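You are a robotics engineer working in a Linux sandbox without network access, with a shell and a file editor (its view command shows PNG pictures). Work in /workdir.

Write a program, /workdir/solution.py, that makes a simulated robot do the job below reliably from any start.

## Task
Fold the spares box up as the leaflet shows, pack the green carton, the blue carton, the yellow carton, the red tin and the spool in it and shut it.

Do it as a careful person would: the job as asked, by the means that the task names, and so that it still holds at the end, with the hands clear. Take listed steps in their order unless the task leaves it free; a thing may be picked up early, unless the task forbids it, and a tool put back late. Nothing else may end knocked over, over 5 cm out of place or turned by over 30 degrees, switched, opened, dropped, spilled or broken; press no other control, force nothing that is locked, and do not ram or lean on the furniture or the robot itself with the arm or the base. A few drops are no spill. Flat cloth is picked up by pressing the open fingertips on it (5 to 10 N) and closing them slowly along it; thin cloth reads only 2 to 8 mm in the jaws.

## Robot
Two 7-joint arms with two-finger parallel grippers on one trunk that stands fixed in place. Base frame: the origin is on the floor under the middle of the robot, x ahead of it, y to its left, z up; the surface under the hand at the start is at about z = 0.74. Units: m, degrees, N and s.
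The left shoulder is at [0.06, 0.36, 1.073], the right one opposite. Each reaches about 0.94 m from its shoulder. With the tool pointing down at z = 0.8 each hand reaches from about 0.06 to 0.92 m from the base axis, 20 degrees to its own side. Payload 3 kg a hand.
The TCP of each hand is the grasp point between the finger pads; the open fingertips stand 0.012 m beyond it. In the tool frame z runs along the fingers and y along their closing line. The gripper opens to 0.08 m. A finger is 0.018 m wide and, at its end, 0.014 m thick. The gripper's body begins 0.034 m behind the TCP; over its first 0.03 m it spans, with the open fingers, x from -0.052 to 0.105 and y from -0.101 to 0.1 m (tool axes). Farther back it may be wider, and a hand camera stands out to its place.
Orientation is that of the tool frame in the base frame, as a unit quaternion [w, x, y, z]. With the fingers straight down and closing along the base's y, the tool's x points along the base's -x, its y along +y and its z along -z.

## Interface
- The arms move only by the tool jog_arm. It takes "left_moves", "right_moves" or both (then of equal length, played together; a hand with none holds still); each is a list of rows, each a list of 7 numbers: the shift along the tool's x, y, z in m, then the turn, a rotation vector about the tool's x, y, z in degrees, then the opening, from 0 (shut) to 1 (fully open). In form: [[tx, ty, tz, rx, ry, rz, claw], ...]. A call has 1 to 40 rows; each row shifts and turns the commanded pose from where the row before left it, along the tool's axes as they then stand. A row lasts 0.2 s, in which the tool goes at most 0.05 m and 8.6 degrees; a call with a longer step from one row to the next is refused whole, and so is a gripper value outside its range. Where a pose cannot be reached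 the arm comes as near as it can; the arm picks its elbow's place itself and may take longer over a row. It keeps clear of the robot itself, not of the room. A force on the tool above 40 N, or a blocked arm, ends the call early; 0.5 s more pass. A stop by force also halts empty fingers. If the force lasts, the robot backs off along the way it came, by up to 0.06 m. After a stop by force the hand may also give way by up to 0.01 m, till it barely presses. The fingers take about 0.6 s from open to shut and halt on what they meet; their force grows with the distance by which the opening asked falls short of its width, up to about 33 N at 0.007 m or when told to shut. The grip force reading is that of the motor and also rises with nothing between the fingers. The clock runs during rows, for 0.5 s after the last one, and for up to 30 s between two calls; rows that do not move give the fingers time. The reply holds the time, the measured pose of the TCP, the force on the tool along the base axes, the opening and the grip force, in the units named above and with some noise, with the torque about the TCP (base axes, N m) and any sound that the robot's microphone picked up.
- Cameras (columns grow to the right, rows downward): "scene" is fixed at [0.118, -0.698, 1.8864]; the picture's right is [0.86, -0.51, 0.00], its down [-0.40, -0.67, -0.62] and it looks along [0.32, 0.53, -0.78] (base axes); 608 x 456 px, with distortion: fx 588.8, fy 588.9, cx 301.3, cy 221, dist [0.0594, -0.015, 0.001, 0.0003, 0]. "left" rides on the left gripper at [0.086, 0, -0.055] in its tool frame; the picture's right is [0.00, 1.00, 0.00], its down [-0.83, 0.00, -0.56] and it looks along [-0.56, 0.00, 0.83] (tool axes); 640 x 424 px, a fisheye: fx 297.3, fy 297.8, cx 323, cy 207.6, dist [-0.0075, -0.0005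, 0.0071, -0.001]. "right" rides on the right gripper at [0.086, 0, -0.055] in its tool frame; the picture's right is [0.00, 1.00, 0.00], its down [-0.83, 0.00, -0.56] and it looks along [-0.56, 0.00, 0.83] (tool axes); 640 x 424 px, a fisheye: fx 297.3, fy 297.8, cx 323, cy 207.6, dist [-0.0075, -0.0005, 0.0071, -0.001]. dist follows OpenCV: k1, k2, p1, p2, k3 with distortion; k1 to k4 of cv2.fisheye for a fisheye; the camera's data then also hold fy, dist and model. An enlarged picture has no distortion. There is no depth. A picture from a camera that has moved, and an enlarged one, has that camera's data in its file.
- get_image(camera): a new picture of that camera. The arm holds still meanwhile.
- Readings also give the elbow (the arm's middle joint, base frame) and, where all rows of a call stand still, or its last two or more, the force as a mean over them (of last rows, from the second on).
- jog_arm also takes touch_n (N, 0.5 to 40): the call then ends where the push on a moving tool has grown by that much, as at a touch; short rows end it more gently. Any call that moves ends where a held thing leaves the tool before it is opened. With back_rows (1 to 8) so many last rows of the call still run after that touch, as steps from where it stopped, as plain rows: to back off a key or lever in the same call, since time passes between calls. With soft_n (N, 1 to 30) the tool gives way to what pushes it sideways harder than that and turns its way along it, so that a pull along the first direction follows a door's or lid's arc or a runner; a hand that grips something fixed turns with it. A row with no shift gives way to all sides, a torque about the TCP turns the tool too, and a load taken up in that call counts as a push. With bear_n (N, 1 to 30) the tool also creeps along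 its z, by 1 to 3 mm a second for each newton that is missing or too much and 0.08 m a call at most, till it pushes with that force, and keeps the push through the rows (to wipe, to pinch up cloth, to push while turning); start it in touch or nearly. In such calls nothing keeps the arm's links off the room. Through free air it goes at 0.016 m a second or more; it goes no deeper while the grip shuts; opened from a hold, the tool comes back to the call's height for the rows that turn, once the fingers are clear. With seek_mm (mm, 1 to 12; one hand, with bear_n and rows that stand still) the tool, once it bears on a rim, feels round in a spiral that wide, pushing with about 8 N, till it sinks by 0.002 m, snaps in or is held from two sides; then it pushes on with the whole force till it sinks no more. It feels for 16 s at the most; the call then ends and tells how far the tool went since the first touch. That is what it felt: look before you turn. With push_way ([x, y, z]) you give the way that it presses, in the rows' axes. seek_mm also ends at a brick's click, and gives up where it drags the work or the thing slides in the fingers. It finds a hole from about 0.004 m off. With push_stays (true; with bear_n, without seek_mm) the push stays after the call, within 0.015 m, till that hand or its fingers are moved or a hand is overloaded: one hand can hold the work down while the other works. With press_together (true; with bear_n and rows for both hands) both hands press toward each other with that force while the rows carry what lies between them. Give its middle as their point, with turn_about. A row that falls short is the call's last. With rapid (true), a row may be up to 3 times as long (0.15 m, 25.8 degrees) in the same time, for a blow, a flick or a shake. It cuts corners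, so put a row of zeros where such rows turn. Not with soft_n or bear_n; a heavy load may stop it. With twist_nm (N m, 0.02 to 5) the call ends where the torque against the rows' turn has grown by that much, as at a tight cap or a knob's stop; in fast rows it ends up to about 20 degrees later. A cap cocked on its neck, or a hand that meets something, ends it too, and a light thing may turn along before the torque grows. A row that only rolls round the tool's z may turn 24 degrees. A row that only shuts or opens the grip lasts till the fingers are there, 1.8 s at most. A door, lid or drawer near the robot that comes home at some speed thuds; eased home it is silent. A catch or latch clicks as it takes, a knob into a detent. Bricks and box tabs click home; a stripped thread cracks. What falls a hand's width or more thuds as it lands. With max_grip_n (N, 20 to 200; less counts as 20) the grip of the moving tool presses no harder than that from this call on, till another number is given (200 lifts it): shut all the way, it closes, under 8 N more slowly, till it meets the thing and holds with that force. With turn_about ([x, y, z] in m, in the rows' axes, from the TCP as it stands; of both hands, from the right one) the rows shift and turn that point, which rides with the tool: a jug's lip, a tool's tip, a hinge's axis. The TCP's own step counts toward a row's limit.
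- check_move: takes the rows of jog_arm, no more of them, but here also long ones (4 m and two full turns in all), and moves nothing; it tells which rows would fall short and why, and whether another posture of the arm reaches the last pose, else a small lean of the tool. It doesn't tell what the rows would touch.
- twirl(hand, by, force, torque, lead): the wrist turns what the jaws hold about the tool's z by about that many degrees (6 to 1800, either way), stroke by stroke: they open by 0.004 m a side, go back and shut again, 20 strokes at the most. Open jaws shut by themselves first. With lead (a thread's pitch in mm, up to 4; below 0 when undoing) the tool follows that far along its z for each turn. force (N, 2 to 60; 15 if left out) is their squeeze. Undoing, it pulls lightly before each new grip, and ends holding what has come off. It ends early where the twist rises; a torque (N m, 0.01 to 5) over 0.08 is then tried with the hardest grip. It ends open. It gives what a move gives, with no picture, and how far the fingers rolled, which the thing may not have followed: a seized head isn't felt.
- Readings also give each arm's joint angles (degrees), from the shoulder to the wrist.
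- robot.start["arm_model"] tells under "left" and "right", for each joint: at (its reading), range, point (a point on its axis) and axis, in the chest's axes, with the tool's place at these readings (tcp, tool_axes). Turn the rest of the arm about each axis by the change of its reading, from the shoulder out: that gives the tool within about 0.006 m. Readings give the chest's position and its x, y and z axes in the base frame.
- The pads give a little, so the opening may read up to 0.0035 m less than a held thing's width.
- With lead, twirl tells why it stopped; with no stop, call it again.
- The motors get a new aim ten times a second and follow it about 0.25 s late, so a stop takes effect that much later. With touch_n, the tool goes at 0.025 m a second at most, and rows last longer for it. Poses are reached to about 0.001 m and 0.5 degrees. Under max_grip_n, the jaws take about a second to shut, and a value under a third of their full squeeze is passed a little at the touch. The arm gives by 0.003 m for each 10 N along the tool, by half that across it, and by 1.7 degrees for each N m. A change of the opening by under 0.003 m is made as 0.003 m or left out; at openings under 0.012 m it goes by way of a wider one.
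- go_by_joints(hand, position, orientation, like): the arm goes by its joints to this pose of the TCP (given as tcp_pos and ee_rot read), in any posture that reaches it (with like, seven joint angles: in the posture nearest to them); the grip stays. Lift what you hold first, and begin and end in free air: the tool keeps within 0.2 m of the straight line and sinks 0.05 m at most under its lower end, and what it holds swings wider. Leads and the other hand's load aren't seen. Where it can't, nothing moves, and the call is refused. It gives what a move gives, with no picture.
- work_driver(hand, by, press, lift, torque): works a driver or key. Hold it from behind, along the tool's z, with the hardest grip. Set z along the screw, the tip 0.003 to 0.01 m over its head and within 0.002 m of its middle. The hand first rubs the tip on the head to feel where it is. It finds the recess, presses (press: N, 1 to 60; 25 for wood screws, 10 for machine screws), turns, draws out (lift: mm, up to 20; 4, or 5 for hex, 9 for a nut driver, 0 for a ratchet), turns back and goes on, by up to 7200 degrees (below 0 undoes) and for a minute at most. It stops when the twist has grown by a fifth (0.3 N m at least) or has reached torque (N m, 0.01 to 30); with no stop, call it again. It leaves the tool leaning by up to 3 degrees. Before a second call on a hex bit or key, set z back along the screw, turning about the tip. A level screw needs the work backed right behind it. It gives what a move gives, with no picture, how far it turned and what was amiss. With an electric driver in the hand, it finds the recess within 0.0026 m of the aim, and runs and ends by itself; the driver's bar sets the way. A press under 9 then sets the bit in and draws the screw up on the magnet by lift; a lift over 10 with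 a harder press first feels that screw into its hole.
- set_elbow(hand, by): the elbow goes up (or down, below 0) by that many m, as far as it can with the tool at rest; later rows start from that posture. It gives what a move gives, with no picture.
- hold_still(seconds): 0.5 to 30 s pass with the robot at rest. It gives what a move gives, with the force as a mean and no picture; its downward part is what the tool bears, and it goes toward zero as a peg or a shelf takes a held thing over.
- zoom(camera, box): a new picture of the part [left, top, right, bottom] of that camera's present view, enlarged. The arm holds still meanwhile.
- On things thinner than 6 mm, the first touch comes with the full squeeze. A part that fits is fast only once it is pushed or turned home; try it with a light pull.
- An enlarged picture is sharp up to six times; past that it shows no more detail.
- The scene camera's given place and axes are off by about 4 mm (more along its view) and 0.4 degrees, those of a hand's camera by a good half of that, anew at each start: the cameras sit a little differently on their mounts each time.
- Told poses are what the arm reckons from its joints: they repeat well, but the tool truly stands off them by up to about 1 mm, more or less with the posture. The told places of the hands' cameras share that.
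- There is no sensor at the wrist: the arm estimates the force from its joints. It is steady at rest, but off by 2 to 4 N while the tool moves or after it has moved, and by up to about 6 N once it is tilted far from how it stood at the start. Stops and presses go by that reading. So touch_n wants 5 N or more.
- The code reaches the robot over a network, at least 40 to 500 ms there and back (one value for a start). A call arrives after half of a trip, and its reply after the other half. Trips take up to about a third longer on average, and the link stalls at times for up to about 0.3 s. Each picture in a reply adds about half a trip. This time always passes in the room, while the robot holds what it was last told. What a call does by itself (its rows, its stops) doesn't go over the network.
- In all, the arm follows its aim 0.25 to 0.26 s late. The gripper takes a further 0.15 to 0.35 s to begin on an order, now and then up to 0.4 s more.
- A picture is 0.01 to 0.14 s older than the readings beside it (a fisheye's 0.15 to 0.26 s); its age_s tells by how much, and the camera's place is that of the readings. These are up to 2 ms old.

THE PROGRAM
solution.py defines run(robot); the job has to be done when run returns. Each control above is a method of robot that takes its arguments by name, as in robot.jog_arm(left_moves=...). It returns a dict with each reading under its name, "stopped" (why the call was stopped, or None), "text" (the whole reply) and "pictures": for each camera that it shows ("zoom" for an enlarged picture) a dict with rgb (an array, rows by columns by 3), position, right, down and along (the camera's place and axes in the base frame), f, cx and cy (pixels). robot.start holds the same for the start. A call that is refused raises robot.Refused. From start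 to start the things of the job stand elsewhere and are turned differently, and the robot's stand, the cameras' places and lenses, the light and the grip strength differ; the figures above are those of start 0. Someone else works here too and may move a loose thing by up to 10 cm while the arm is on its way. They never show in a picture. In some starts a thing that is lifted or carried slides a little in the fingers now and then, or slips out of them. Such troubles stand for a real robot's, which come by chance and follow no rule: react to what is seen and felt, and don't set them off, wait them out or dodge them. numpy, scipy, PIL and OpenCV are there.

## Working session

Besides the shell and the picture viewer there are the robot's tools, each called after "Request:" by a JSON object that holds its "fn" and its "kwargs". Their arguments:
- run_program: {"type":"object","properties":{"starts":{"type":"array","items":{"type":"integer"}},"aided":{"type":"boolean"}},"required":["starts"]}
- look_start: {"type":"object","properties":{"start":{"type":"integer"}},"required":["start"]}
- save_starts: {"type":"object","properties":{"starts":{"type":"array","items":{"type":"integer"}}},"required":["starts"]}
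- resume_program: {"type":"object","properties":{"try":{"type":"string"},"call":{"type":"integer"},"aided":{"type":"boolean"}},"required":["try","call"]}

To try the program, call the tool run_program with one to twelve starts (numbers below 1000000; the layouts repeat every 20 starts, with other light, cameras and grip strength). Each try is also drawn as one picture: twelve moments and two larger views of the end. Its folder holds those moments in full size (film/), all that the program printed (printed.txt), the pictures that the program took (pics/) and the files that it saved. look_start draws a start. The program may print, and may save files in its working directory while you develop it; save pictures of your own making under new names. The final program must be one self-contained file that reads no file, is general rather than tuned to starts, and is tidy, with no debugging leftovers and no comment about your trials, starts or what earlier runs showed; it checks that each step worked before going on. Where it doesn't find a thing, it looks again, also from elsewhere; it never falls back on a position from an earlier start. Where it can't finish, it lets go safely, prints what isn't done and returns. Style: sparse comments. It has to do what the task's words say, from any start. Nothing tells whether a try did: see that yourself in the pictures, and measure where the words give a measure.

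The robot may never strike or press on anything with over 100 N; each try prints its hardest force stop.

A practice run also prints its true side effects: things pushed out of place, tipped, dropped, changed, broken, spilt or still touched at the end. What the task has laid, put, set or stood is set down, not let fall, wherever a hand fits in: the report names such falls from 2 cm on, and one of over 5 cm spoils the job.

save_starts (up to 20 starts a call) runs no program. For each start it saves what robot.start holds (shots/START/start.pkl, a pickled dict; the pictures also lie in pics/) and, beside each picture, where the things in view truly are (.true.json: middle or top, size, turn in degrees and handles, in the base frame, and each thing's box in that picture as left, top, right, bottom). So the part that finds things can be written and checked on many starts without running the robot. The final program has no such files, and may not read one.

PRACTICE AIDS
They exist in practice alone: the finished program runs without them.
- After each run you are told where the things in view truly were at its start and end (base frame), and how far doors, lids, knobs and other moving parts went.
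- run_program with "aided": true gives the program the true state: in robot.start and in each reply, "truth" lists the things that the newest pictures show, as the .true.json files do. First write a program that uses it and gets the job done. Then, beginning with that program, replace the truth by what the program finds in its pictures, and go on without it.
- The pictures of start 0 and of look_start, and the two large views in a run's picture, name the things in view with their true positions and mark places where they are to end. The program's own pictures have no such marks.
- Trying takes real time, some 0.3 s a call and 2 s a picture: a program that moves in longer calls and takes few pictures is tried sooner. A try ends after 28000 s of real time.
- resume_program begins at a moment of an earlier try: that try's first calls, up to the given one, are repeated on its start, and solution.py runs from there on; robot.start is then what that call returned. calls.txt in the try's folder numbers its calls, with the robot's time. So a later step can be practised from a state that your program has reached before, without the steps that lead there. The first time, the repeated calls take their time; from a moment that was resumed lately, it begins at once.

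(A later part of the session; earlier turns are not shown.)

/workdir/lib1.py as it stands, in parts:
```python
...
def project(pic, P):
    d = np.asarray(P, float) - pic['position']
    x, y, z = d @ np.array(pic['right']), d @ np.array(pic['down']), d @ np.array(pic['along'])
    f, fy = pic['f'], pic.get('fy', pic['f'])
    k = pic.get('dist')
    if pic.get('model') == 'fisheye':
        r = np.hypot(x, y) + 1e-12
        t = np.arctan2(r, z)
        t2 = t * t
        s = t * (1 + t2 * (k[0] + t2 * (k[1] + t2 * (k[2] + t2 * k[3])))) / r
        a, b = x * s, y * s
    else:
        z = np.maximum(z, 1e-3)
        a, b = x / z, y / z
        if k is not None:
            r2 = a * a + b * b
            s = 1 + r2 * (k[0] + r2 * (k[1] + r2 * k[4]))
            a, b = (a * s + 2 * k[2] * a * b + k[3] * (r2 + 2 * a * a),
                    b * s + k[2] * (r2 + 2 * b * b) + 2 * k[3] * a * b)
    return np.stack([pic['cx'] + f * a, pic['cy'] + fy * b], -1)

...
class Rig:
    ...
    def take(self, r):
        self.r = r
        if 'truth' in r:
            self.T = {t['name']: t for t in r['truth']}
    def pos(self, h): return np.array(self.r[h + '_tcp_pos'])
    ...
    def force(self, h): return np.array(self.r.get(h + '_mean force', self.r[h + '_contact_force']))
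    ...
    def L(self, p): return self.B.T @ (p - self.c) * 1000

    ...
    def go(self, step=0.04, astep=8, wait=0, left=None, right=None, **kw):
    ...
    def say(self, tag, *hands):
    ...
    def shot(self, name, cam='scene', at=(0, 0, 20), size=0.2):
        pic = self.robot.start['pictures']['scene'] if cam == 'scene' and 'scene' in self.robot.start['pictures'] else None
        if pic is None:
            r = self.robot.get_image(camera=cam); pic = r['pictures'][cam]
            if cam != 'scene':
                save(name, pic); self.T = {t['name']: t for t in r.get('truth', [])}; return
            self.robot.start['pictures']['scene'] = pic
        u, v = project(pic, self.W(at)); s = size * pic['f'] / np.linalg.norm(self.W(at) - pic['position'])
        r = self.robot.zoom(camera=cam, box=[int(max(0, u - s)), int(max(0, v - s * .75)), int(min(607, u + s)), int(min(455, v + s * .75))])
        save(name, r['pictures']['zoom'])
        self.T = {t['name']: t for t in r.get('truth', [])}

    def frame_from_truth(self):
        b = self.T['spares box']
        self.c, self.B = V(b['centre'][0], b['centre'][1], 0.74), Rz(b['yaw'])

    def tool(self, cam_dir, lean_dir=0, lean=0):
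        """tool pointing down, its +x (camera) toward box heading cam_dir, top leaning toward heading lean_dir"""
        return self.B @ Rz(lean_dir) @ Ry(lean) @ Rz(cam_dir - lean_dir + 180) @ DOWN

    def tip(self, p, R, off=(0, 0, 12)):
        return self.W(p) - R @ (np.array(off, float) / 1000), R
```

Request:
{"fn": "run_program", "kwargs": {"starts": [8], "aided": true}}

```text
start 8: the program ran to its end; ended at 101 s after 31 calls; force stops 2, the hardest at 40 N; side effects: spares is still touched; picture: runs/014_start8/film.png
truly, at the start (base frame, m): spares box middle [0.547, 0.023, 0.741], turned -160.0 degrees; green carton middle [0.585, 0.343, 0.757], turned -111.0 degrees; spares box inside top [0.547, 0.021, 0.743], turned -160.0 degrees; blue carton middle [0.51, 0.372, 0.757], turned -111.0 degrees; yellow carton middle [0.44, 0.4, 0.756], turned -111.0 degrees; red tin middle [0.521, -0.39, 0.755], turned 104.0 degrees; spool middle [0.618, -0.365, 0.756], turned 104.0 degrees; grey spares tray middle [0.515, 0.371, 0.747], turned -111.0 degrees; spares box inner wall middle [0.5, 0.155, 0.741], turned to -0.0 degrees (shut 90.0, open 0.0); spares box wall top middle [0.508, 0.132, 0.741], turned to -0.0 degrees (shut 90.0, open 0.0); spares box lid flap middle [0.633, -0.22, 0.741], turned to 0.0 degrees (shut 90.0, open 0.0); spares box front wall middle [0.516, 0.108, 0.741], turned to -0.0 degrees (shut 90.0, open 0.0); spares box lid middle [0.606, -0.143, 0.741], turned to -0.0 degrees (shut 90.0, open 0.0); spares box right front ear middle [0.409, 0.073, 0.741], turned to -0.0 degrees (shut 90.0, open 0.0); spares box right lid wing middle [0.51, -0.18, 0.741], turned to 0.0 degrees (shut 90.0, open 0.0);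 spares box left front ear middle [0.622, 0.148, 0.741], turned to -0.0 degrees (shut 90.0, open 0.0)
truly, at the end (base frame, m): spares box middle [0.554, 0.025, 0.741], turned -160.0 degrees; green carton middle [0.585, 0.343, 0.757], turned -111.0 degrees; spares box inside top [0.555, 0.023, 0.743], turned -160.0 degrees; blue carton middle [0.51, 0.372, 0.757], turned -111.0 degrees; yellow carton middle [0.44, 0.4, 0.756], turned -111.0 degrees; red tin middle [0.521, -0.39, 0.755], turned 104.0 degrees; spool middle [0.618, -0.365, 0.756], turned 104.0 degrees; spares box right side middle [0.447, -0.013, 0.742], turned to 0.7 degrees (shut 90.0, open 0.0); spares box left side middle [0.661, 0.063, 0.742], turned to 0.0 degrees (shut 90.0, open 0.0); spares box right back ear middle [0.478, -0.098, 0.742], turned to 0.0 degrees (shut 90.0, open 0.0); spares box left front ear middle [0.629, 0.15, 0.742], turned to 0.0 degrees (shut 90.0, open 0.0); spares box front wall middle [0.523, 0.11, 0.742], turned to 0.0 degrees (shut 90.0, open 0.0); spares box left back ear middle [0.691, -0.022, 0.742], turned to 0.0 degrees (shut 90.0, open 0.0); spares box right front ear middle [0.416, 0.074, 0.742], turned to -0.0 degrees (shut 90.0, open 0.0); spares box wall top middle [0.515, 0.134, 0.742], turned to -0.0 degrees (shut 90.0, open 0.0); spares box back wall middle [0.584, -0.061, 0.741], turned to 0.0 degrees (shut 90.0, open 0.0)
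truly, parts that move: spares box inner wall turns from 90 (shut) to 0 (open) degrees: -0 at the start, -0 to -0 on the way, -0 at the end; spares box wall top turns from 90 (shut) to 0 (open) degrees: -0 at the start, -0 to -0 on the way, -0 at the end; spares box lid flap turns from 90 (shut) to 0 (open) degrees: 0 at the start, 0 to 0 on the way, 0 at the end; spares box front wall turns from 90 (shut) to 0 (open) degrees: -0 at the start, -0 to -0 on the way, 0 at the end; spares box lid turns from 90 (shut) to 0 (open) degrees: -0 at the start, -0 to -0 on the way, -0 at the end; spares box right front ear turns from 90 (shut) to 0 (open) degrees: -0 at the start, -0 to -0 on the way, -0 at the end; spares box right lid wing turns from 90 (shut) to 0 (open) degrees: 0 at the start, 0 to 0 on the way, 0 at the end; spares box left front ear turns from 90 (shut) to 0 (open) degrees: -0 at the start, -0 to -0 on the way, 0 at the end
down t=10 | r [149.1, 1.0, 13.4] e[0.0, 0.0, 0.0] F[-2.1, 1.3, -0.6] |  box[-1, 0, 1] y-160 t0 STOP stopped in row 4 (right hand): the force on the tool passed its limit at 40 N (the readings are from after the stop); the commanded pose is now the measured one
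in t=11 | l [-73.1, -11.2, 20.6] e[0.0, 0.0, 0.0] F[2.0, 0.5, -0.2] | r [145.8, -0.1, 13.1] e[0.0, 0.0, 0.0] F[-1.5, -0.2, -0.1] |  box[-1, 0, 1] y-160 t0 STOP stopped in row 4 (right hand): the force on the tool passed its limit at 40 N (the readings are from after the stop); the commanded pose is now the measured one
lift t=13 | l [-73.2, -11.3, 20.6] e[-0.0, -0.1, 0.0] F[1.1, 0.3, 0.5] | r [113.9, -0.3, 47.7] e[0.6, -0.3, 0.0] F[0.3, 0.2, -1.5] | Rs=1 box[-4, 1, 1] y-160 t0
rel t=15 | r [148.5, 21.3, 22.5] e[0.5, -0.2, 0.2] F[-0.7, 0.7, 2.1] | Rs=1 box[-4, 1, 1] y-160 t0
push100 t=17 | r [113.5, 21.3, 22.6] e[0.5, -0.2, 0.3] F[0.2, 1.0, 0.8] | Rs=1 box[-4, 1, 1] y-160 t0
rel t=18 | Rs=1 box[-4, 1, 1] y-160 t0
push92 t=21 | r [105.9, 21.3, 24.9] e[0.8, -0.2, -0.4] F[1.1, 0.9, 0.3] | Rs=1 box[-4, 1, 1] y-160 t0
rel t=22 | Rs=1 box[-4, 1, 1] y-160 t0
push86 t=25 | r [100.0, 21.2, 27.7] e[1.0, -0.3, 0.4] F[1.0, 0.9, 0.9] | Rs=1 box[-4, 1, 1] y-160 t0
rel t=26 | Rs=1 box[-4, 1, 1] y-160 t0
10s t=37 | Rs=1 box[-4, 1, 1] y-160 t0
push80 t=39 | r [94.0, 21.0, 29.3] e[0.9, -0.4, -0.0] F[0.6, 2.1, 0.1] | Rs=1 box[-4, 1, 1] y-160 t0
rel t=41 | Rs=1 box[-4, 1, 1] y-160 t0
push74 t=43 | r [87.9, 21.3, 29.8] e[0.9, -0.1, 0.5] F[0.9, -0.4, 0.6] | Rs=1 box[-4, 1, 1] y-160 t0
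rel t=44 | Rs=1 box[-4, 1, 1] y-160 t0
push68 t=47 | r [82.1, 21.1, 30.2] e[1.0, -0.4, 0.9] F[-0.7, 1.0, 0.6] | Rs=1 box[-4, 1, 1] y-160 t0
rel t=48 | Rs=1 box[-4, 1, 1] y-160 t0
10s t=59 | Rs=1 box[-4, 1, 1] y-160 t0
push62 t=62 | r [75.4, 21.5, 27.9] e[0.4, 0.0, 0.6] F[0.6, 0.7, 1.2] | Rs=1 box[-4, 1, 1] y-160 t0
rel t=63 | Rs=1 box[-4, 1, 1] y-160 t0
push58 t=65 | r [72.1, 20.8, 22.1] e[1.0, -0.7, 0.8] F[0.9, 0.9, 1.2] | Rs=1 box[-4, 1, 1] y-160 t0
rel t=67 | Rs=1 box[-4, 1, 1] y-160 t0
push56 t=69 | r [70.5, 20.5, 19.4] e[1.5, -0.9, 3.1] F[4.5, 0.5, 5.8] | Rs=1 box[-7, 1, 1] y-160 t0
rel t=70 | Rs=1 box[-7, 1, 1] y-160 t0
30s t=101 | Rs=1 box[-7, 1, 1] y-160 t0
```

```bash
cd /workdir
cat lib1.py > solution.py; cat >> solution.py <<'EOF'
def run(robot):
    g = Rig(robot); g.frame_from_truth()
    RH = g.tool(180, 200, 30)
    hp = (-75, -10); oh = (9, 0, 12)
    RL = g.tool(0); o = (-9, 0, 12)
    g.go(left=[(*g.tip((*hp, 16), RH, oh), 0)], right=[(*g.tip((160, 10, 80), g.tool(0)), 0), g.tip((138, 0, 4), RL, o)], wait=1)
    g.shot('s0', at=(50, 0, 20))
    g.go(right=[g.tip((138, 0, -3), RL, o)], step=0.0008, touch_n=4); g.say('down', 'right')
    z0 = g.L(g.pos('right'))[2] - 12 + 0.4
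    g.go(left=[g.tip((*hp, -3), RH, oh)], right=[g.tip((138, 0, z0), RL, o)], step=0.003, wait=1); g.say('hold', 'left', 'right')
    g.go(right=[g.tip((125.3, 0, z0), RL, o)], step=0.003, wait=1); g.say('in', 'left', 'right')
    g.go(right=[g.tip((83.3 + 42 * np.cos(t), 0, z0 + 42 * np.sin(t)), RL, o) for t in np.radians([10, 20, 30, 40, 50, 60])]); g.say('lift', 'left', 'right')
    RL = g.tool(0, 20, 25)
    g.go(right=[g.tip((135, 20, 15), RL, o)], wait=3); g.say('rel', 'right')
    if g.T['spares box right side']['now'] < 10: return
    for x, z in ((100, 15), (92, 18), (86, 20), (80, 22), (74, 22), (68, 22), (62, 20), (58, 14), (56, 9)):
        g.go(right=[g.tip((x + 20, 20, max(z, 20) if x < 90 else z), RL, o), g.tip((x, 20, z), RL, o)], wait=2, step=0.008); g.say(f'push{x}', 'right')
        g.go(right=[g.tip((x + 15, 20, 22), RL, o), g.tip((x + 40, 20, 18), RL, o)], wait=2); g.say('rel')
        if x in (86, 68):
            g.take(robot.hold_still(seconds=10)); g.say('10s')
            g.shot(f'p{x}', at=(50, 0, 20))
    g.take(robot.hold_still(seconds=30)); g.say('30s')
EOF
```

```text
(no output)
```

Request:
{"fn": "run_program", "kwargs": {"starts": [8], "aided": true}}

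```text
start 8: the program ran to its end; ended at 101 s after 30 calls; force stops 0; side effects: spares is still touched; spares right side is still touched; picture: runs/015_start8/film.png
truly, at the start (base frame, m): spares box middle [0.547, 0.023, 0.741], turned -160.0 degrees; green carton middle [0.585, 0.343, 0.757], turned -111.0 degrees; spares box inside top [0.547, 0.021, 0.743], turned -160.0 degrees; blue carton middle [0.51, 0.372, 0.757], turned -111.0 degrees; yellow carton middle [0.44, 0.4, 0.756], turned -111.0 degrees; red tin middle [0.521, -0.39, 0.755], turned 104.0 degrees; spool middle [0.618, -0.365, 0.756], turned 104.0 degrees; grey spares tray middle [0.515, 0.371, 0.747], turned -111.0 degrees; spares box inner wall middle [0.5, 0.155, 0.741], turned to -0.0 degrees (shut 90.0, open 0.0); spares box wall top middle [0.508, 0.132, 0.741], turned to -0.0 degrees (shut 90.0, open 0.0); spares box lid flap middle [0.633, -0.22, 0.741], turned to 0.0 degrees (shut 90.0, open 0.0); spares box front wall middle [0.516, 0.108, 0.741], turned to -0.0 degrees (shut 90.0, open 0.0); spares box lid middle [0.606, -0.143, 0.741], turned to -0.0 degrees (shut 90.0, open 0.0); spares box right front ear middle [0.409, 0.073, 0.741], turned to -0.0 degrees (shut 90.0, open 0.0); spares box right lid wing middle [0.51, -0.18, 0.741], turned to 0.0 degrees (shut 90.0, open 0.0); spares box left front ear middle [0.622, 0.148, 0.741], turned to -0.0 degrees (shut 90.0, open 0.0)
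truly, at the end (base frame, m): spares box middle [0.566, 0.029, 0.741], turned -158.0 degrees; green carton middle [0.585, 0.343, 0.757], turned -111.0 degrees; spares box inside top [0.567, 0.027, 0.743], turned -158.0 degrees; blue carton middle [0.51, 0.372, 0.757], turned -111.0 degrees; yellow carton middle [0.44, 0.4, 0.756], turned -111.0 degrees; red tin middle [0.521, -0.39, 0.755], turned 104.0 degrees; spool middle [0.618, -0.365, 0.756], turned 104.0 degrees; spares box right side middle [0.461, -0.013, 0.745], turned to 9.2 degrees (shut 90.0, open 0.0); spares box left side middle [0.671, 0.071, 0.742], turned to 1.2 degrees (shut 90.0, open 0.0); spares box right back ear middle [0.495, -0.097, 0.745], turned to 0.0 degrees (shut 90.0, open 0.0); spares box front wall middle [0.533, 0.113, 0.742], turned to 0.1 degrees (shut 90.0, open 0.0); spares box left front ear middle [0.637, 0.157, 0.742], turned to 0.0 degrees (shut 90.0, open 0.0); spares box right front ear middle [0.427, 0.073, 0.745], turned to -0.0 degrees (shut 90.0, open 0.0); spares box left back ear middle [0.705, -0.013, 0.742], turned to 0.2 degrees (shut 90.0, open 0.0); spares box wall top middle [0.523, 0.136, 0.742], turned to -0.0 degrees (shut 90.0, open 0.0); spares box back wall middle [0.6, -0.056, 0.741], turned to 0.1 degrees (shut 90.0, open 0.0)
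truly, parts that move: spares box inner wall turns from 90 (shut) to 0 (open) degrees: -0 at the start, -0 to -0 on the way, -0 at the end; spares box wall top turns from 90 (shut) to 0 (open) degrees: -0 at the start, -0 to -0 on the way, -0 at the end; spares box lid flap turns from 90 (shut) to 0 (open) degrees: 0 at the start, 0 to 0 on the way, 0 at the end; spares box front wall turns from 90 (shut) to 0 (open) degrees: -0 at the start, -0 to 0.2 on the way, 0.1 at the end; spares box lid turns from 90 (shut) to 0 (open) degrees: -0 at the start, -0 to -0 on the way, -0 at the end; spares box right front ear turns from 90 (shut) to 0 (open) degrees: -0 at the start, -0 to -0 on the way, -0 at the end; spares box right lid wing turns from 90 (shut) to 0 (open) degrees: 0 at the start, 0 to 0 on the way, 0 at the end; spares box left front ear turns from 90 (shut) to 0 (open) degrees: -0 at the start, -0 to -0 on the way, 0 at the end
down t=7 | r [146.9, 1.0, 13.1] e[0.0, 0.0, 0.0] F[-1.6, 1.1, 0.1] |  box[0, 0, 1] y-160 t0 STOP stopped in row 5 (right hand): the force on the tool changed
hold t=9 | l [-73.2, -12.2, 18.9] e[-0.5, 0.2, 7.3] F[4.2, -0.4, 14.7] | r [147.5, -0.6, 13.2] e[0.5, -0.6, -0.3] F[-1.6, 1.8, -1.3] |  box[0, 0, 1] y-160 t0
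in t=11 | l [-76.7, -12.1, 19.2] e[-4.0, 0.3, 7.6] F[-2.8, 2.0, 11.3] | r [138.6, -0.4, 13.3] e[4.3, -0.4, -0.2] F[10.3, 1.4, 0.7] |  box[-4, 0, 1] y-160 t0
lift t=13 | l [-78.0, -12.8, 19.2] e[-5.3, -0.4, 7.6] F[-5.8, -1.2, 11.6] | r [114.2, -0.6, 49.7] e[0.9, -0.6, -0.2] F[0.8, 0.9, -2.1] | Rs=15 Ls=1 box[-6, 0, 1] y-160 t0
rel t=15 | r [148.5, 21.6, 22.7] e[0.5, 0.1, 0.4] F[-0.5, 0.6, 1.9] | Ls=1 Rs=15 box[-6, 1, 1] y-160 t0
push100 t=17 | r [119.7, 22.3, 23.2] e[6.7, 0.8, 0.9] F[17.7, 5.7, 5.9] | Rs=16 Ls=1 box[-24, -1, 1] y-158 t0
rel t=18 | Ls=1 Rs=17 box[-21, 0, 1] y-158 t0
push92 t=21 | r [105.6, 20.7, 26.1] e[0.5, -0.7, 0.8] F[1.3, 0.3, 1.1] | Rs=9 Ls=1 box[-21, 0, 1] y-158 t0
rel t=22 | Ls=1 Rs=12 box[-21, 0, 1] y-158 t0
push86 t=24 | r [99.7, 21.3, 28.3] e[0.7, -0.2, 1.0] F[1.0, 0.5, 0.6] | Rs=12 Ls=1 box[-21, 0, 1] y-158 t0
rel t=26 | Rs=12 Ls=1 box[-21, 0, 1] y-158 t0
10s t=36 | Rs=12 Ls=1 box[-21, 1, 1] y-158 t0
push80 t=39 | r [93.8, 21.2, 30.1] e[0.8, -0.3, 0.8] F[0.4, 1.5, 0.7] | Rs=12 Ls=1 box[-21, 1, 1] y-158 t0
rel t=40 | Rs=12 Ls=1 box[-21, 1, 1] y-158 t0
push74 t=43 | r [87.3, 21.0, 30.1] e[0.2, -0.4, 0.8] F[0.5, -0.3, 0.1] | Rs=12 Ls=1 box[-21, 1, 1] y-158 t0
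rel t=44 | Rs=12 Ls=1 box[-21, 1, 1] y-158 t0
push68 t=47 | r [82.1, 21.5, 29.6] e[1.1, 0.1, 0.3] F[0.6, 1.1, 0.6] | Rs=12 Ls=1 box[-21, 1, 1] y-158 t0
rel t=48 | Rs=12 Ls=1 box[-21, 1, 1] y-158 t0
10s t=59 | Rs=12 Ls=1 box[-20, 1, 1] y-158 t0
push62 t=61 | r [75.6, 21.0, 28.6] e[0.6, -0.5, 1.3] F[1.3, 0.4, 0.6] | Rs=12 Ls=1 box[-20, 1, 1] y-158 t0
rel t=63 | Rs=12 Ls=1 box[-20, 1, 1] y-158 t0
push58 t=65 | r [71.5, 21.4, 22.6] e[0.5, -0.0, 1.3] F[1.1, 1.1, 1.4] | Rs=12 Ls=1 box[-20, 1, 1] y-158 t0
rel t=67 | Rs=10 Ls=1 box[-20, 1, 1] y-158 t0
push56 t=69 | r [70.6, 20.7, 19.7] e[1.6, -0.8, 3.4] F[4.7, 0.9, 6.5] | Rs=10 Ls=1 box[-20, 1, 1] y-158 t0
rel t=70 | Rs=9 Ls=1 box[-20, 1, 1] y-158 t0
30s t=101 | Rs=9 Ls=1 box[-20, 1, 1] y-158 t0
```

```bash
cd /workdir; cat lib1.py > solution.py; cat >> solution.py <<'EOF'
def run(robot):
    g = Rig(robot); g.frame_from_truth()
    ang = lambda: g.T['spares box right side']['now']
    RH = g.tool(180, 200, 30)
    hp = (-70, -10); oh = (9, 0, 12)
    RL = g.tool(0); o = (-9, 0, 12)
    g.go(left=[(*g.tip((*hp, 16), RH, oh), 0)], right=[(*g.tip((160, 10, 80), g.tool(0)), 0), g.tip((138, 0, 4), RL, o)], wait=1)
    g.shot('s0', at=(50, 0, 20))
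    g.go(right=[g.tip((138, 0, -3), RL, o)], step=0.0008, touch_n=4)
    z0 = g.L(g.pos('right'))[2] - 12 + 0.4
    g.go(left=[g.tip((*hp, -4), RH, oh)], right=[g.tip((138, 0, z0), RL, o)], step=0.003, wait=1)
    g.go(right=[g.tip((125.3, 0, z0), RL, o)], step=0.003, wait=1)
    g.go(right=[g.tip((83.3 + 42 * np.cos(t), 0, z0 + 42 * np.sin(t)), RL, o) for t in np.radians([10, 20, 30, 38])]); a = ang()
    g.go(right=[g.tip((135, 0, 20), RL, o), g.tip((135, 0, 3), RL, o)], wait=1); print(a, '->', ang())
    g.frame_from_truth()
    g.go(right=[g.tip((130, 0, 3), RL, o), g.tip((122, 0, 10), RL, o), g.tip((112, 0, 18), RL, o)], step=0.005); g.say('second', 'right'); a = ang()
    g.go(right=[g.tip((140, 0, 8), RL, o)], wait=1); print(a, '->', ang())
    RL = g.tool(0, 20, 25)
    for x, z in ((105, 15), (93, 18), (86, 20), (80, 22), (74, 22), (68, 22), (62, 20), (58, 14), (56, 9)):
        g.go(right=[g.tip((x + 25, 20, z - 3 if x > 85 else 20), RL, o), g.tip((x, 20, z), RL, o)], wait=1, step=0.008); a = ang(); f = g.B.T @ g.force('right')
        g.go(right=[g.tip((x + 15, 20, 22), RL, o), g.tip((x + 42, 20, 13), RL, o)], wait=1); print(x, a, '->', ang(), f.round(1), g.r['stopped'])
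        if x in (86, 68):
            g.take(robot.hold_still(seconds=10)); print('10s', ang())
    g.shot('end', at=(50, 0, 20))
    g.take(robot.hold_still(seconds=30)); g.say('30s')
EOF
```

```text
(no output)
```

Request:
{"fn": "run_program", "kwargs": {"starts": [8], "aided": true}}

```text
start 8: the program ran to its end; ended at 102 s after 31 calls; force stops 0; side effects: spares is still touched; spares right side is still touched; picture: runs/016_start8/film.png
truly, at the start (base frame, m): spares box middle [0.547, 0.023, 0.741], turned -160.0 degrees; green carton middle [0.585, 0.343, 0.757], turned -111.0 degrees; spares box inside top [0.547, 0.021, 0.743], turned -160.0 degrees; blue carton middle [0.51, 0.372, 0.757], turned -111.0 degrees; yellow carton middle [0.44, 0.4, 0.756], turned -111.0 degrees; red tin middle [0.521, -0.39, 0.755], turned 104.0 degrees; spool middle [0.618, -0.365, 0.756], turned 104.0 degrees; grey spares tray middle [0.515, 0.371, 0.747], turned -111.0 degrees; spares box inner wall middle [0.5, 0.155, 0.741], turned to -0.0 degrees (shut 90.0, open 0.0); spares box wall top middle [0.508, 0.132, 0.741], turned to -0.0 degrees (shut 90.0, open 0.0); spares box lid flap middle [0.633, -0.22, 0.741], turned to 0.0 degrees (shut 90.0, open 0.0); spares box front wall middle [0.516, 0.108, 0.741], turned to -0.0 degrees (shut 90.0, open 0.0); spares box lid middle [0.606, -0.143, 0.741], turned to -0.0 degrees (shut 90.0, open 0.0); spares box right front ear middle [0.409, 0.073, 0.741], turned to -0.0 degrees (shut 90.0, open 0.0); spares box right lid wing middle [0.51, -0.18, 0.741], turned to 0.0 degrees (shut 90.0, open 0.0); spares box left front ear middle [0.622, 0.148, 0.741], turned to -0.0 degrees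 (shut 90.0, open 0.0)
truly, at the end (base frame, m): spares box middle [0.564, 0.027, 0.741], turned -159.0 degrees; green carton middle [0.585, 0.343, 0.757], turned -111.0 degrees; spares box inside top [0.565, 0.025, 0.743], turned -159.0 degrees; blue carton middle [0.51, 0.372, 0.757], turned -111.0 degrees; yellow carton middle [0.44, 0.4, 0.756], turned -111.0 degrees; red tin middle [0.521, -0.39, 0.755], turned 104.0 degrees; spool middle [0.618, -0.365, 0.756], turned 104.0 degrees; spares box right side middle [0.459, -0.014, 0.742], turned to 0.9 degrees (shut 90.0, open 0.0); spares box left side middle [0.669, 0.068, 0.742], turned to 1.2 degrees (shut 90.0, open 0.0); spares box right back ear middle [0.492, -0.098, 0.742], turned to 0.0 degrees (shut 90.0, open 0.0); spares box front wall middle [0.531, 0.111, 0.742], turned to 0.1 degrees (shut 90.0, open 0.0); spares box left front ear middle [0.635, 0.155, 0.742], turned to 0.0 degrees (shut 90.0, open 0.0); spares box right front ear middle [0.425, 0.072, 0.742], turned to 0.0 degrees (shut 90.0, open 0.0); spares box wall top middle [0.522, 0.135, 0.742], turned to 0.0 degrees (shut 90.0, open 0.0); spares box left back ear middle [0.702, -0.016, 0.742], turned to 0.0 degrees (shut 90.0, open 0.0); spares box back wall middle [0.597, -0.058, 0.741], turned to 0.1 degrees (shut 90.0, open 0.0)
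truly, parts that move: spares box inner wall turns from 90 (shut) to 0 (open) degrees: -0 at the start, -0 to -0 on the way, -0 at the end; spares box wall top turns from 90 (shut) to 0 (open) degrees: -0 at the start, -0 to -0 on the way, 0 at the end; spares box lid flap turns from 90 (shut) to 0 (open) degrees: 0 at the start, 0 to 0 on the way, 0 at the end; spares box front wall turns from 90 (shut) to 0 (open) degrees: -0 at the start, -0 to 0.1 on the way, 0.1 at the end; spares box lid turns from 90 (shut) to 0 (open) degrees: -0 at the start, -0 to -0 on the way, -0 at the end; spares box right front ear turns from 90 (shut) to 0 (open) degrees: -0 at the start, -0 to -0 on the way, 0 at the end; spares box right lid wing turns from 90 (shut) to 0 (open) degrees: 0 at the start, 0 to 0 on the way, 0 at the end; spares box left front ear turns from 90 (shut) to 0 (open) degrees: -0 at the start, -0 to 0.1 on the way, 0 at the end
31.9 -> 9.8
second t=16 | r [128.0, -0.5, 29.7] e[7.0, -0.5, -0.3] F[19.2, 1.7, 6.0] | Rs=31 Ls=1 box[-9, 0, 1] y-160 t0
30.9 -> 11.3
105 4.6 -> 8.7 [4.  0.6 1.1] None
93 8.4 -> 8.4 [1.3 1.2 0.3] None
86 8.4 -> 8.4 [ 0.4  0.1 -0.2] None
10s 8.5
80 8.5 -> 8.5 [ 1.5 -0.3  0.4] None
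74 8.5 -> 7.5 [2.8 0.4 0.1] None
68 8.5 -> 2.9 [0.4 1.3 0.5] None
10s 2.9
62 8.5 -> 1.1 [ 0.1 -0.4  0.9] None
58 8.0 -> 2.3 [0.7 0.2 1.9] None
56 8.0 -> 1.5 [15.3  1.7 11.9] None
30s t=102 | Rs=1 Ls=1 box[-11, 2, 1] y-159 t0
```

```bash
cd /workdir; python3 - <<'EOF'
s=open('solution.py').read()
s=s.replace("""    g.go(right=[g.tip((130, 0, 3), RL, o), g.tip((122, 0, 10), RL, o), g.tip((112, 0, 18), RL, o)], step=0.005); g.say('second', 'right'); a = ang()""",
"""    g.go(right=[g.tip((133, 0, 1.5), RL, o)], step=0.005)
    g.go(right=[g.tip((86.5 + 42 * np.cos(t), 0, 42 * np.sin(t) - 5 - 8 * max(0, t - 0.7)), RL, o) for t in np.radians([9, 18, 27, 36, 45, 54, 63, 72])], step=0.008); g.say('second', 'right'); a = ang()""")
s=s.replace("""    RL = g.tool(0, 20, 25)
""","""    if ang() < 20: return
    RL = g.tool(0, 20, 25)
""").replace("((105, 15), (93, 18)","((99, 12), (93, 18)")
open('solution.py','w').write(s)
EOF
```

```text
(no output)
```

Request:
{"fn": "run_program", "kwargs": {"starts": [8], "aided": true}}

```text
start 8: the program ran to its end; ended at 102 s after 32 calls; force stops 0; side effects: spares is still touched; picture: runs/017_start8/film.png
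truly, at the start (base frame, m): spares box middle [0.547, 0.023, 0.741], turned -160.0 degrees; green carton middle [0.585, 0.343, 0.757], turned -111.0 degrees; spares box inside top [0.547, 0.021, 0.743], turned -160.0 degrees; blue carton middle [0.51, 0.372, 0.757], turned -111.0 degrees; yellow carton middle [0.44, 0.4, 0.756], turned -111.0 degrees; red tin middle [0.521, -0.39, 0.755], turned 104.0 degrees; spool middle [0.618, -0.365, 0.756], turned 104.0 degrees; grey spares tray middle [0.515, 0.371, 0.747], turned -111.0 degrees; spares box inner wall middle [0.5, 0.155, 0.741], turned to -0.0 degrees (shut 90.0, open 0.0); spares box wall top middle [0.508, 0.132, 0.741], turned to -0.0 degrees (shut 90.0, open 0.0); spares box lid flap middle [0.633, -0.22, 0.741], turned to 0.0 degrees (shut 90.0, open 0.0); spares box front wall middle [0.516, 0.108, 0.741], turned to -0.0 degrees (shut 90.0, open 0.0); spares box lid middle [0.606, -0.143, 0.741], turned to -0.0 degrees (shut 90.0, open 0.0); spares box right front ear middle [0.409, 0.073, 0.741], turned to -0.0 degrees (shut 90.0, open 0.0); spares box right lid wing middle [0.51, -0.18, 0.741], turned to 0.0 degrees (shut 90.0, open 0.0); spares box left front ear middle [0.622, 0.148, 0.741], turned to -0.0 degrees (shut 90.0, open 0.0)
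truly, at the end (base frame, m): spares box middle [0.565, 0.02, 0.741], turned -153.0 degrees; green carton middle [0.585, 0.343, 0.757], turned -111.0 degrees; spares box inside top [0.566, 0.018, 0.743], turned -153.0 degrees; blue carton middle [0.51, 0.372, 0.757], turned -111.0 degrees; yellow carton middle [0.44, 0.4, 0.756], turned -111.0 degrees; red tin middle [0.521, -0.39, 0.755], turned 104.0 degrees; spool middle [0.618, -0.365, 0.756], turned 104.0 degrees; spares box right side middle [0.48, -0.023, 0.763], turned to 78.9 degrees (shut 90.0, open 0.0); spares box left side middle [0.667, 0.071, 0.742], turned to 1.3 degrees (shut 90.0, open 0.0); spares box right back ear middle [0.52, -0.104, 0.762], turned to -1.6 degrees (shut 90.0, open 0.0); spares box left front ear middle [0.625, 0.153, 0.742], turned to 0.0 degrees (shut 90.0, open 0.0); spares box right front ear middle [0.438, 0.059, 0.762], turned to -1.6 degrees (shut 90.0, open 0.0); spares box front wall middle [0.525, 0.101, 0.742], turned to 0.2 degrees (shut 90.0, open 0.0); spares box wall top middle [0.513, 0.123, 0.742], turned to -0.0 degrees (shut 90.0, open 0.0); spares box left back ear middle [0.707, -0.01, 0.742], turned to 0.4 degrees (shut 90.0, open 0.0); spares box back wall middle [0.606, -0.061, 0.741], turned to 0.1 degrees (shut 90.0, open 0.0)
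truly, parts that move: spares box inner wall turns from 90 (shut) to 0 (open) degrees: -0 at the start, -0 to -0 on the way, -0 at the end; spares box wall top turns from 90 (shut) to 0 (open) degrees: -0 at the start, -0 to -0 on the way, -0 at the end; spares box lid flap turns from 90 (shut) to 0 (open) degrees: 0 at the start, 0 to 0 on the way, 0 at the end; spares box front wall turns from 90 (shut) to 0 (open) degrees: -0 at the start, -0 to 0.2 on the way, 0.2 at the end; spares box lid turns from 90 (shut) to 0 (open) degrees: -0 at the start, -0 to -0 on the way, -0 at the end; spares box right front ear turns from 90 (shut) to 0 (open) degrees: -0 at the start, -14.9 to 0.1 on the way, -1.6 at the end; spares box right lid wing turns from 90 (shut) to 0 (open) degrees: 0 at the start, 0 to 0 on the way, 0 at the end; spares box left front ear turns from 90 (shut) to 0 (open) degrees: -0 at the start, -0 to -0 on the way, 0 at the end
31.9 -> 9.7
second t=17 | r [110.2, 0.3, 43.2] e[1.7, 0.3, 0.7] F[4.5, 1.0, 2.6] | Rs=77 Ls=1 box[-1, 0, 1] y-160 t0
76.8 -> 36.3
99 63.9 -> 36.3 [ 2.6  1.1 -0.7] None
93 70.7 -> 36.6 [8.5 2.  0.9] None
86 94.2 -> 45.9 [8.5 0.9 1.8] None
10s 45.9
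80 114.1 -> 56.7 [ 8.2  1.6 -0.7] None
74 126.6 -> 64.0 [7.9 1.5 0.9] None
68 134.4 -> 69.1 [8.9 2.1 1.2] None
10s 69.0
62 137.2 -> 73.3 [12.6  1.6  2.1] None
58 140.0 -> 76.6 [14.7  4.5  8.9] None
56 142.2 -> 79.0 [20.8  0.6 15.8] None
30s t=102 | Rs=79 Ls=1 Rbe=-2 Rfe=-2 box[-11, 8, 1] y-153 t0
```

```bash
cd /workdir
cat > tmp/top.py <<'EOF'
import sys; sys.path.insert(0,'/workdir')
from lib1 import *
import json
S=400
xs=np.arange(1.15,0.15,-1/S); ys=np.arange(0.6,-0.6,-1/S)
Y,X=np.meshgrid(ys,xs)
P=np.stack([X,Y,0*X+0.742],-1)
T=[]
for i in range(20):
    s=pickle.load(open(f'shots/{i}/start.pkl','rb'))
    out=np.zeros(X.shape+(3,),np.uint8); best=np.full(X.shape,1e9)
    for c in ('scene','left','right'):
        p=s['pictures'][c]
        uv=project(p,P).astype(np.float32); h,w=p['rgb'].shape[:2]
        im=cv2.remap(p['rgb'],uv[...,0],uv[...,1],cv2.INTER_LINEAR)
        ok=(uv[...,0]>0)&(uv[...,0]<w-1)&(uv[...,1]>0)&(uv[...,1]<h-1)
        d=np.linalg.norm(P-p['position'],axis=-1)
        if c!='scene': ok&=(uv[...,1]<275)&(np.hypot(uv[...,0]-320,uv[...,1]-210)<300)
        m=ok&(d<best); out[m]=im[m]; best[m]=d[m]
    out=cv2.cvtColor(out,cv2.COLOR_RGB2BGR)
    for x in (0.3,0.5,0.7,0.9): v=int((1.15-x)*S); cv2.line(out,(0,v),(12,v),(0,255,255)); cv2.putText(out,str(x),(14,v+4),0,0.4,(0,255,255))
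    cv2.putText(out,str(i),(5,25),0,0.9,(0,0,255),2)
    T.append(out)
cv2.imwrite('tmp/tops.png',np.vstack([np.hstack(T[r*4:r*4+4]) for r in range(5)]))
EOF
python3 tmp/top.py
```

```text
(no output)
```

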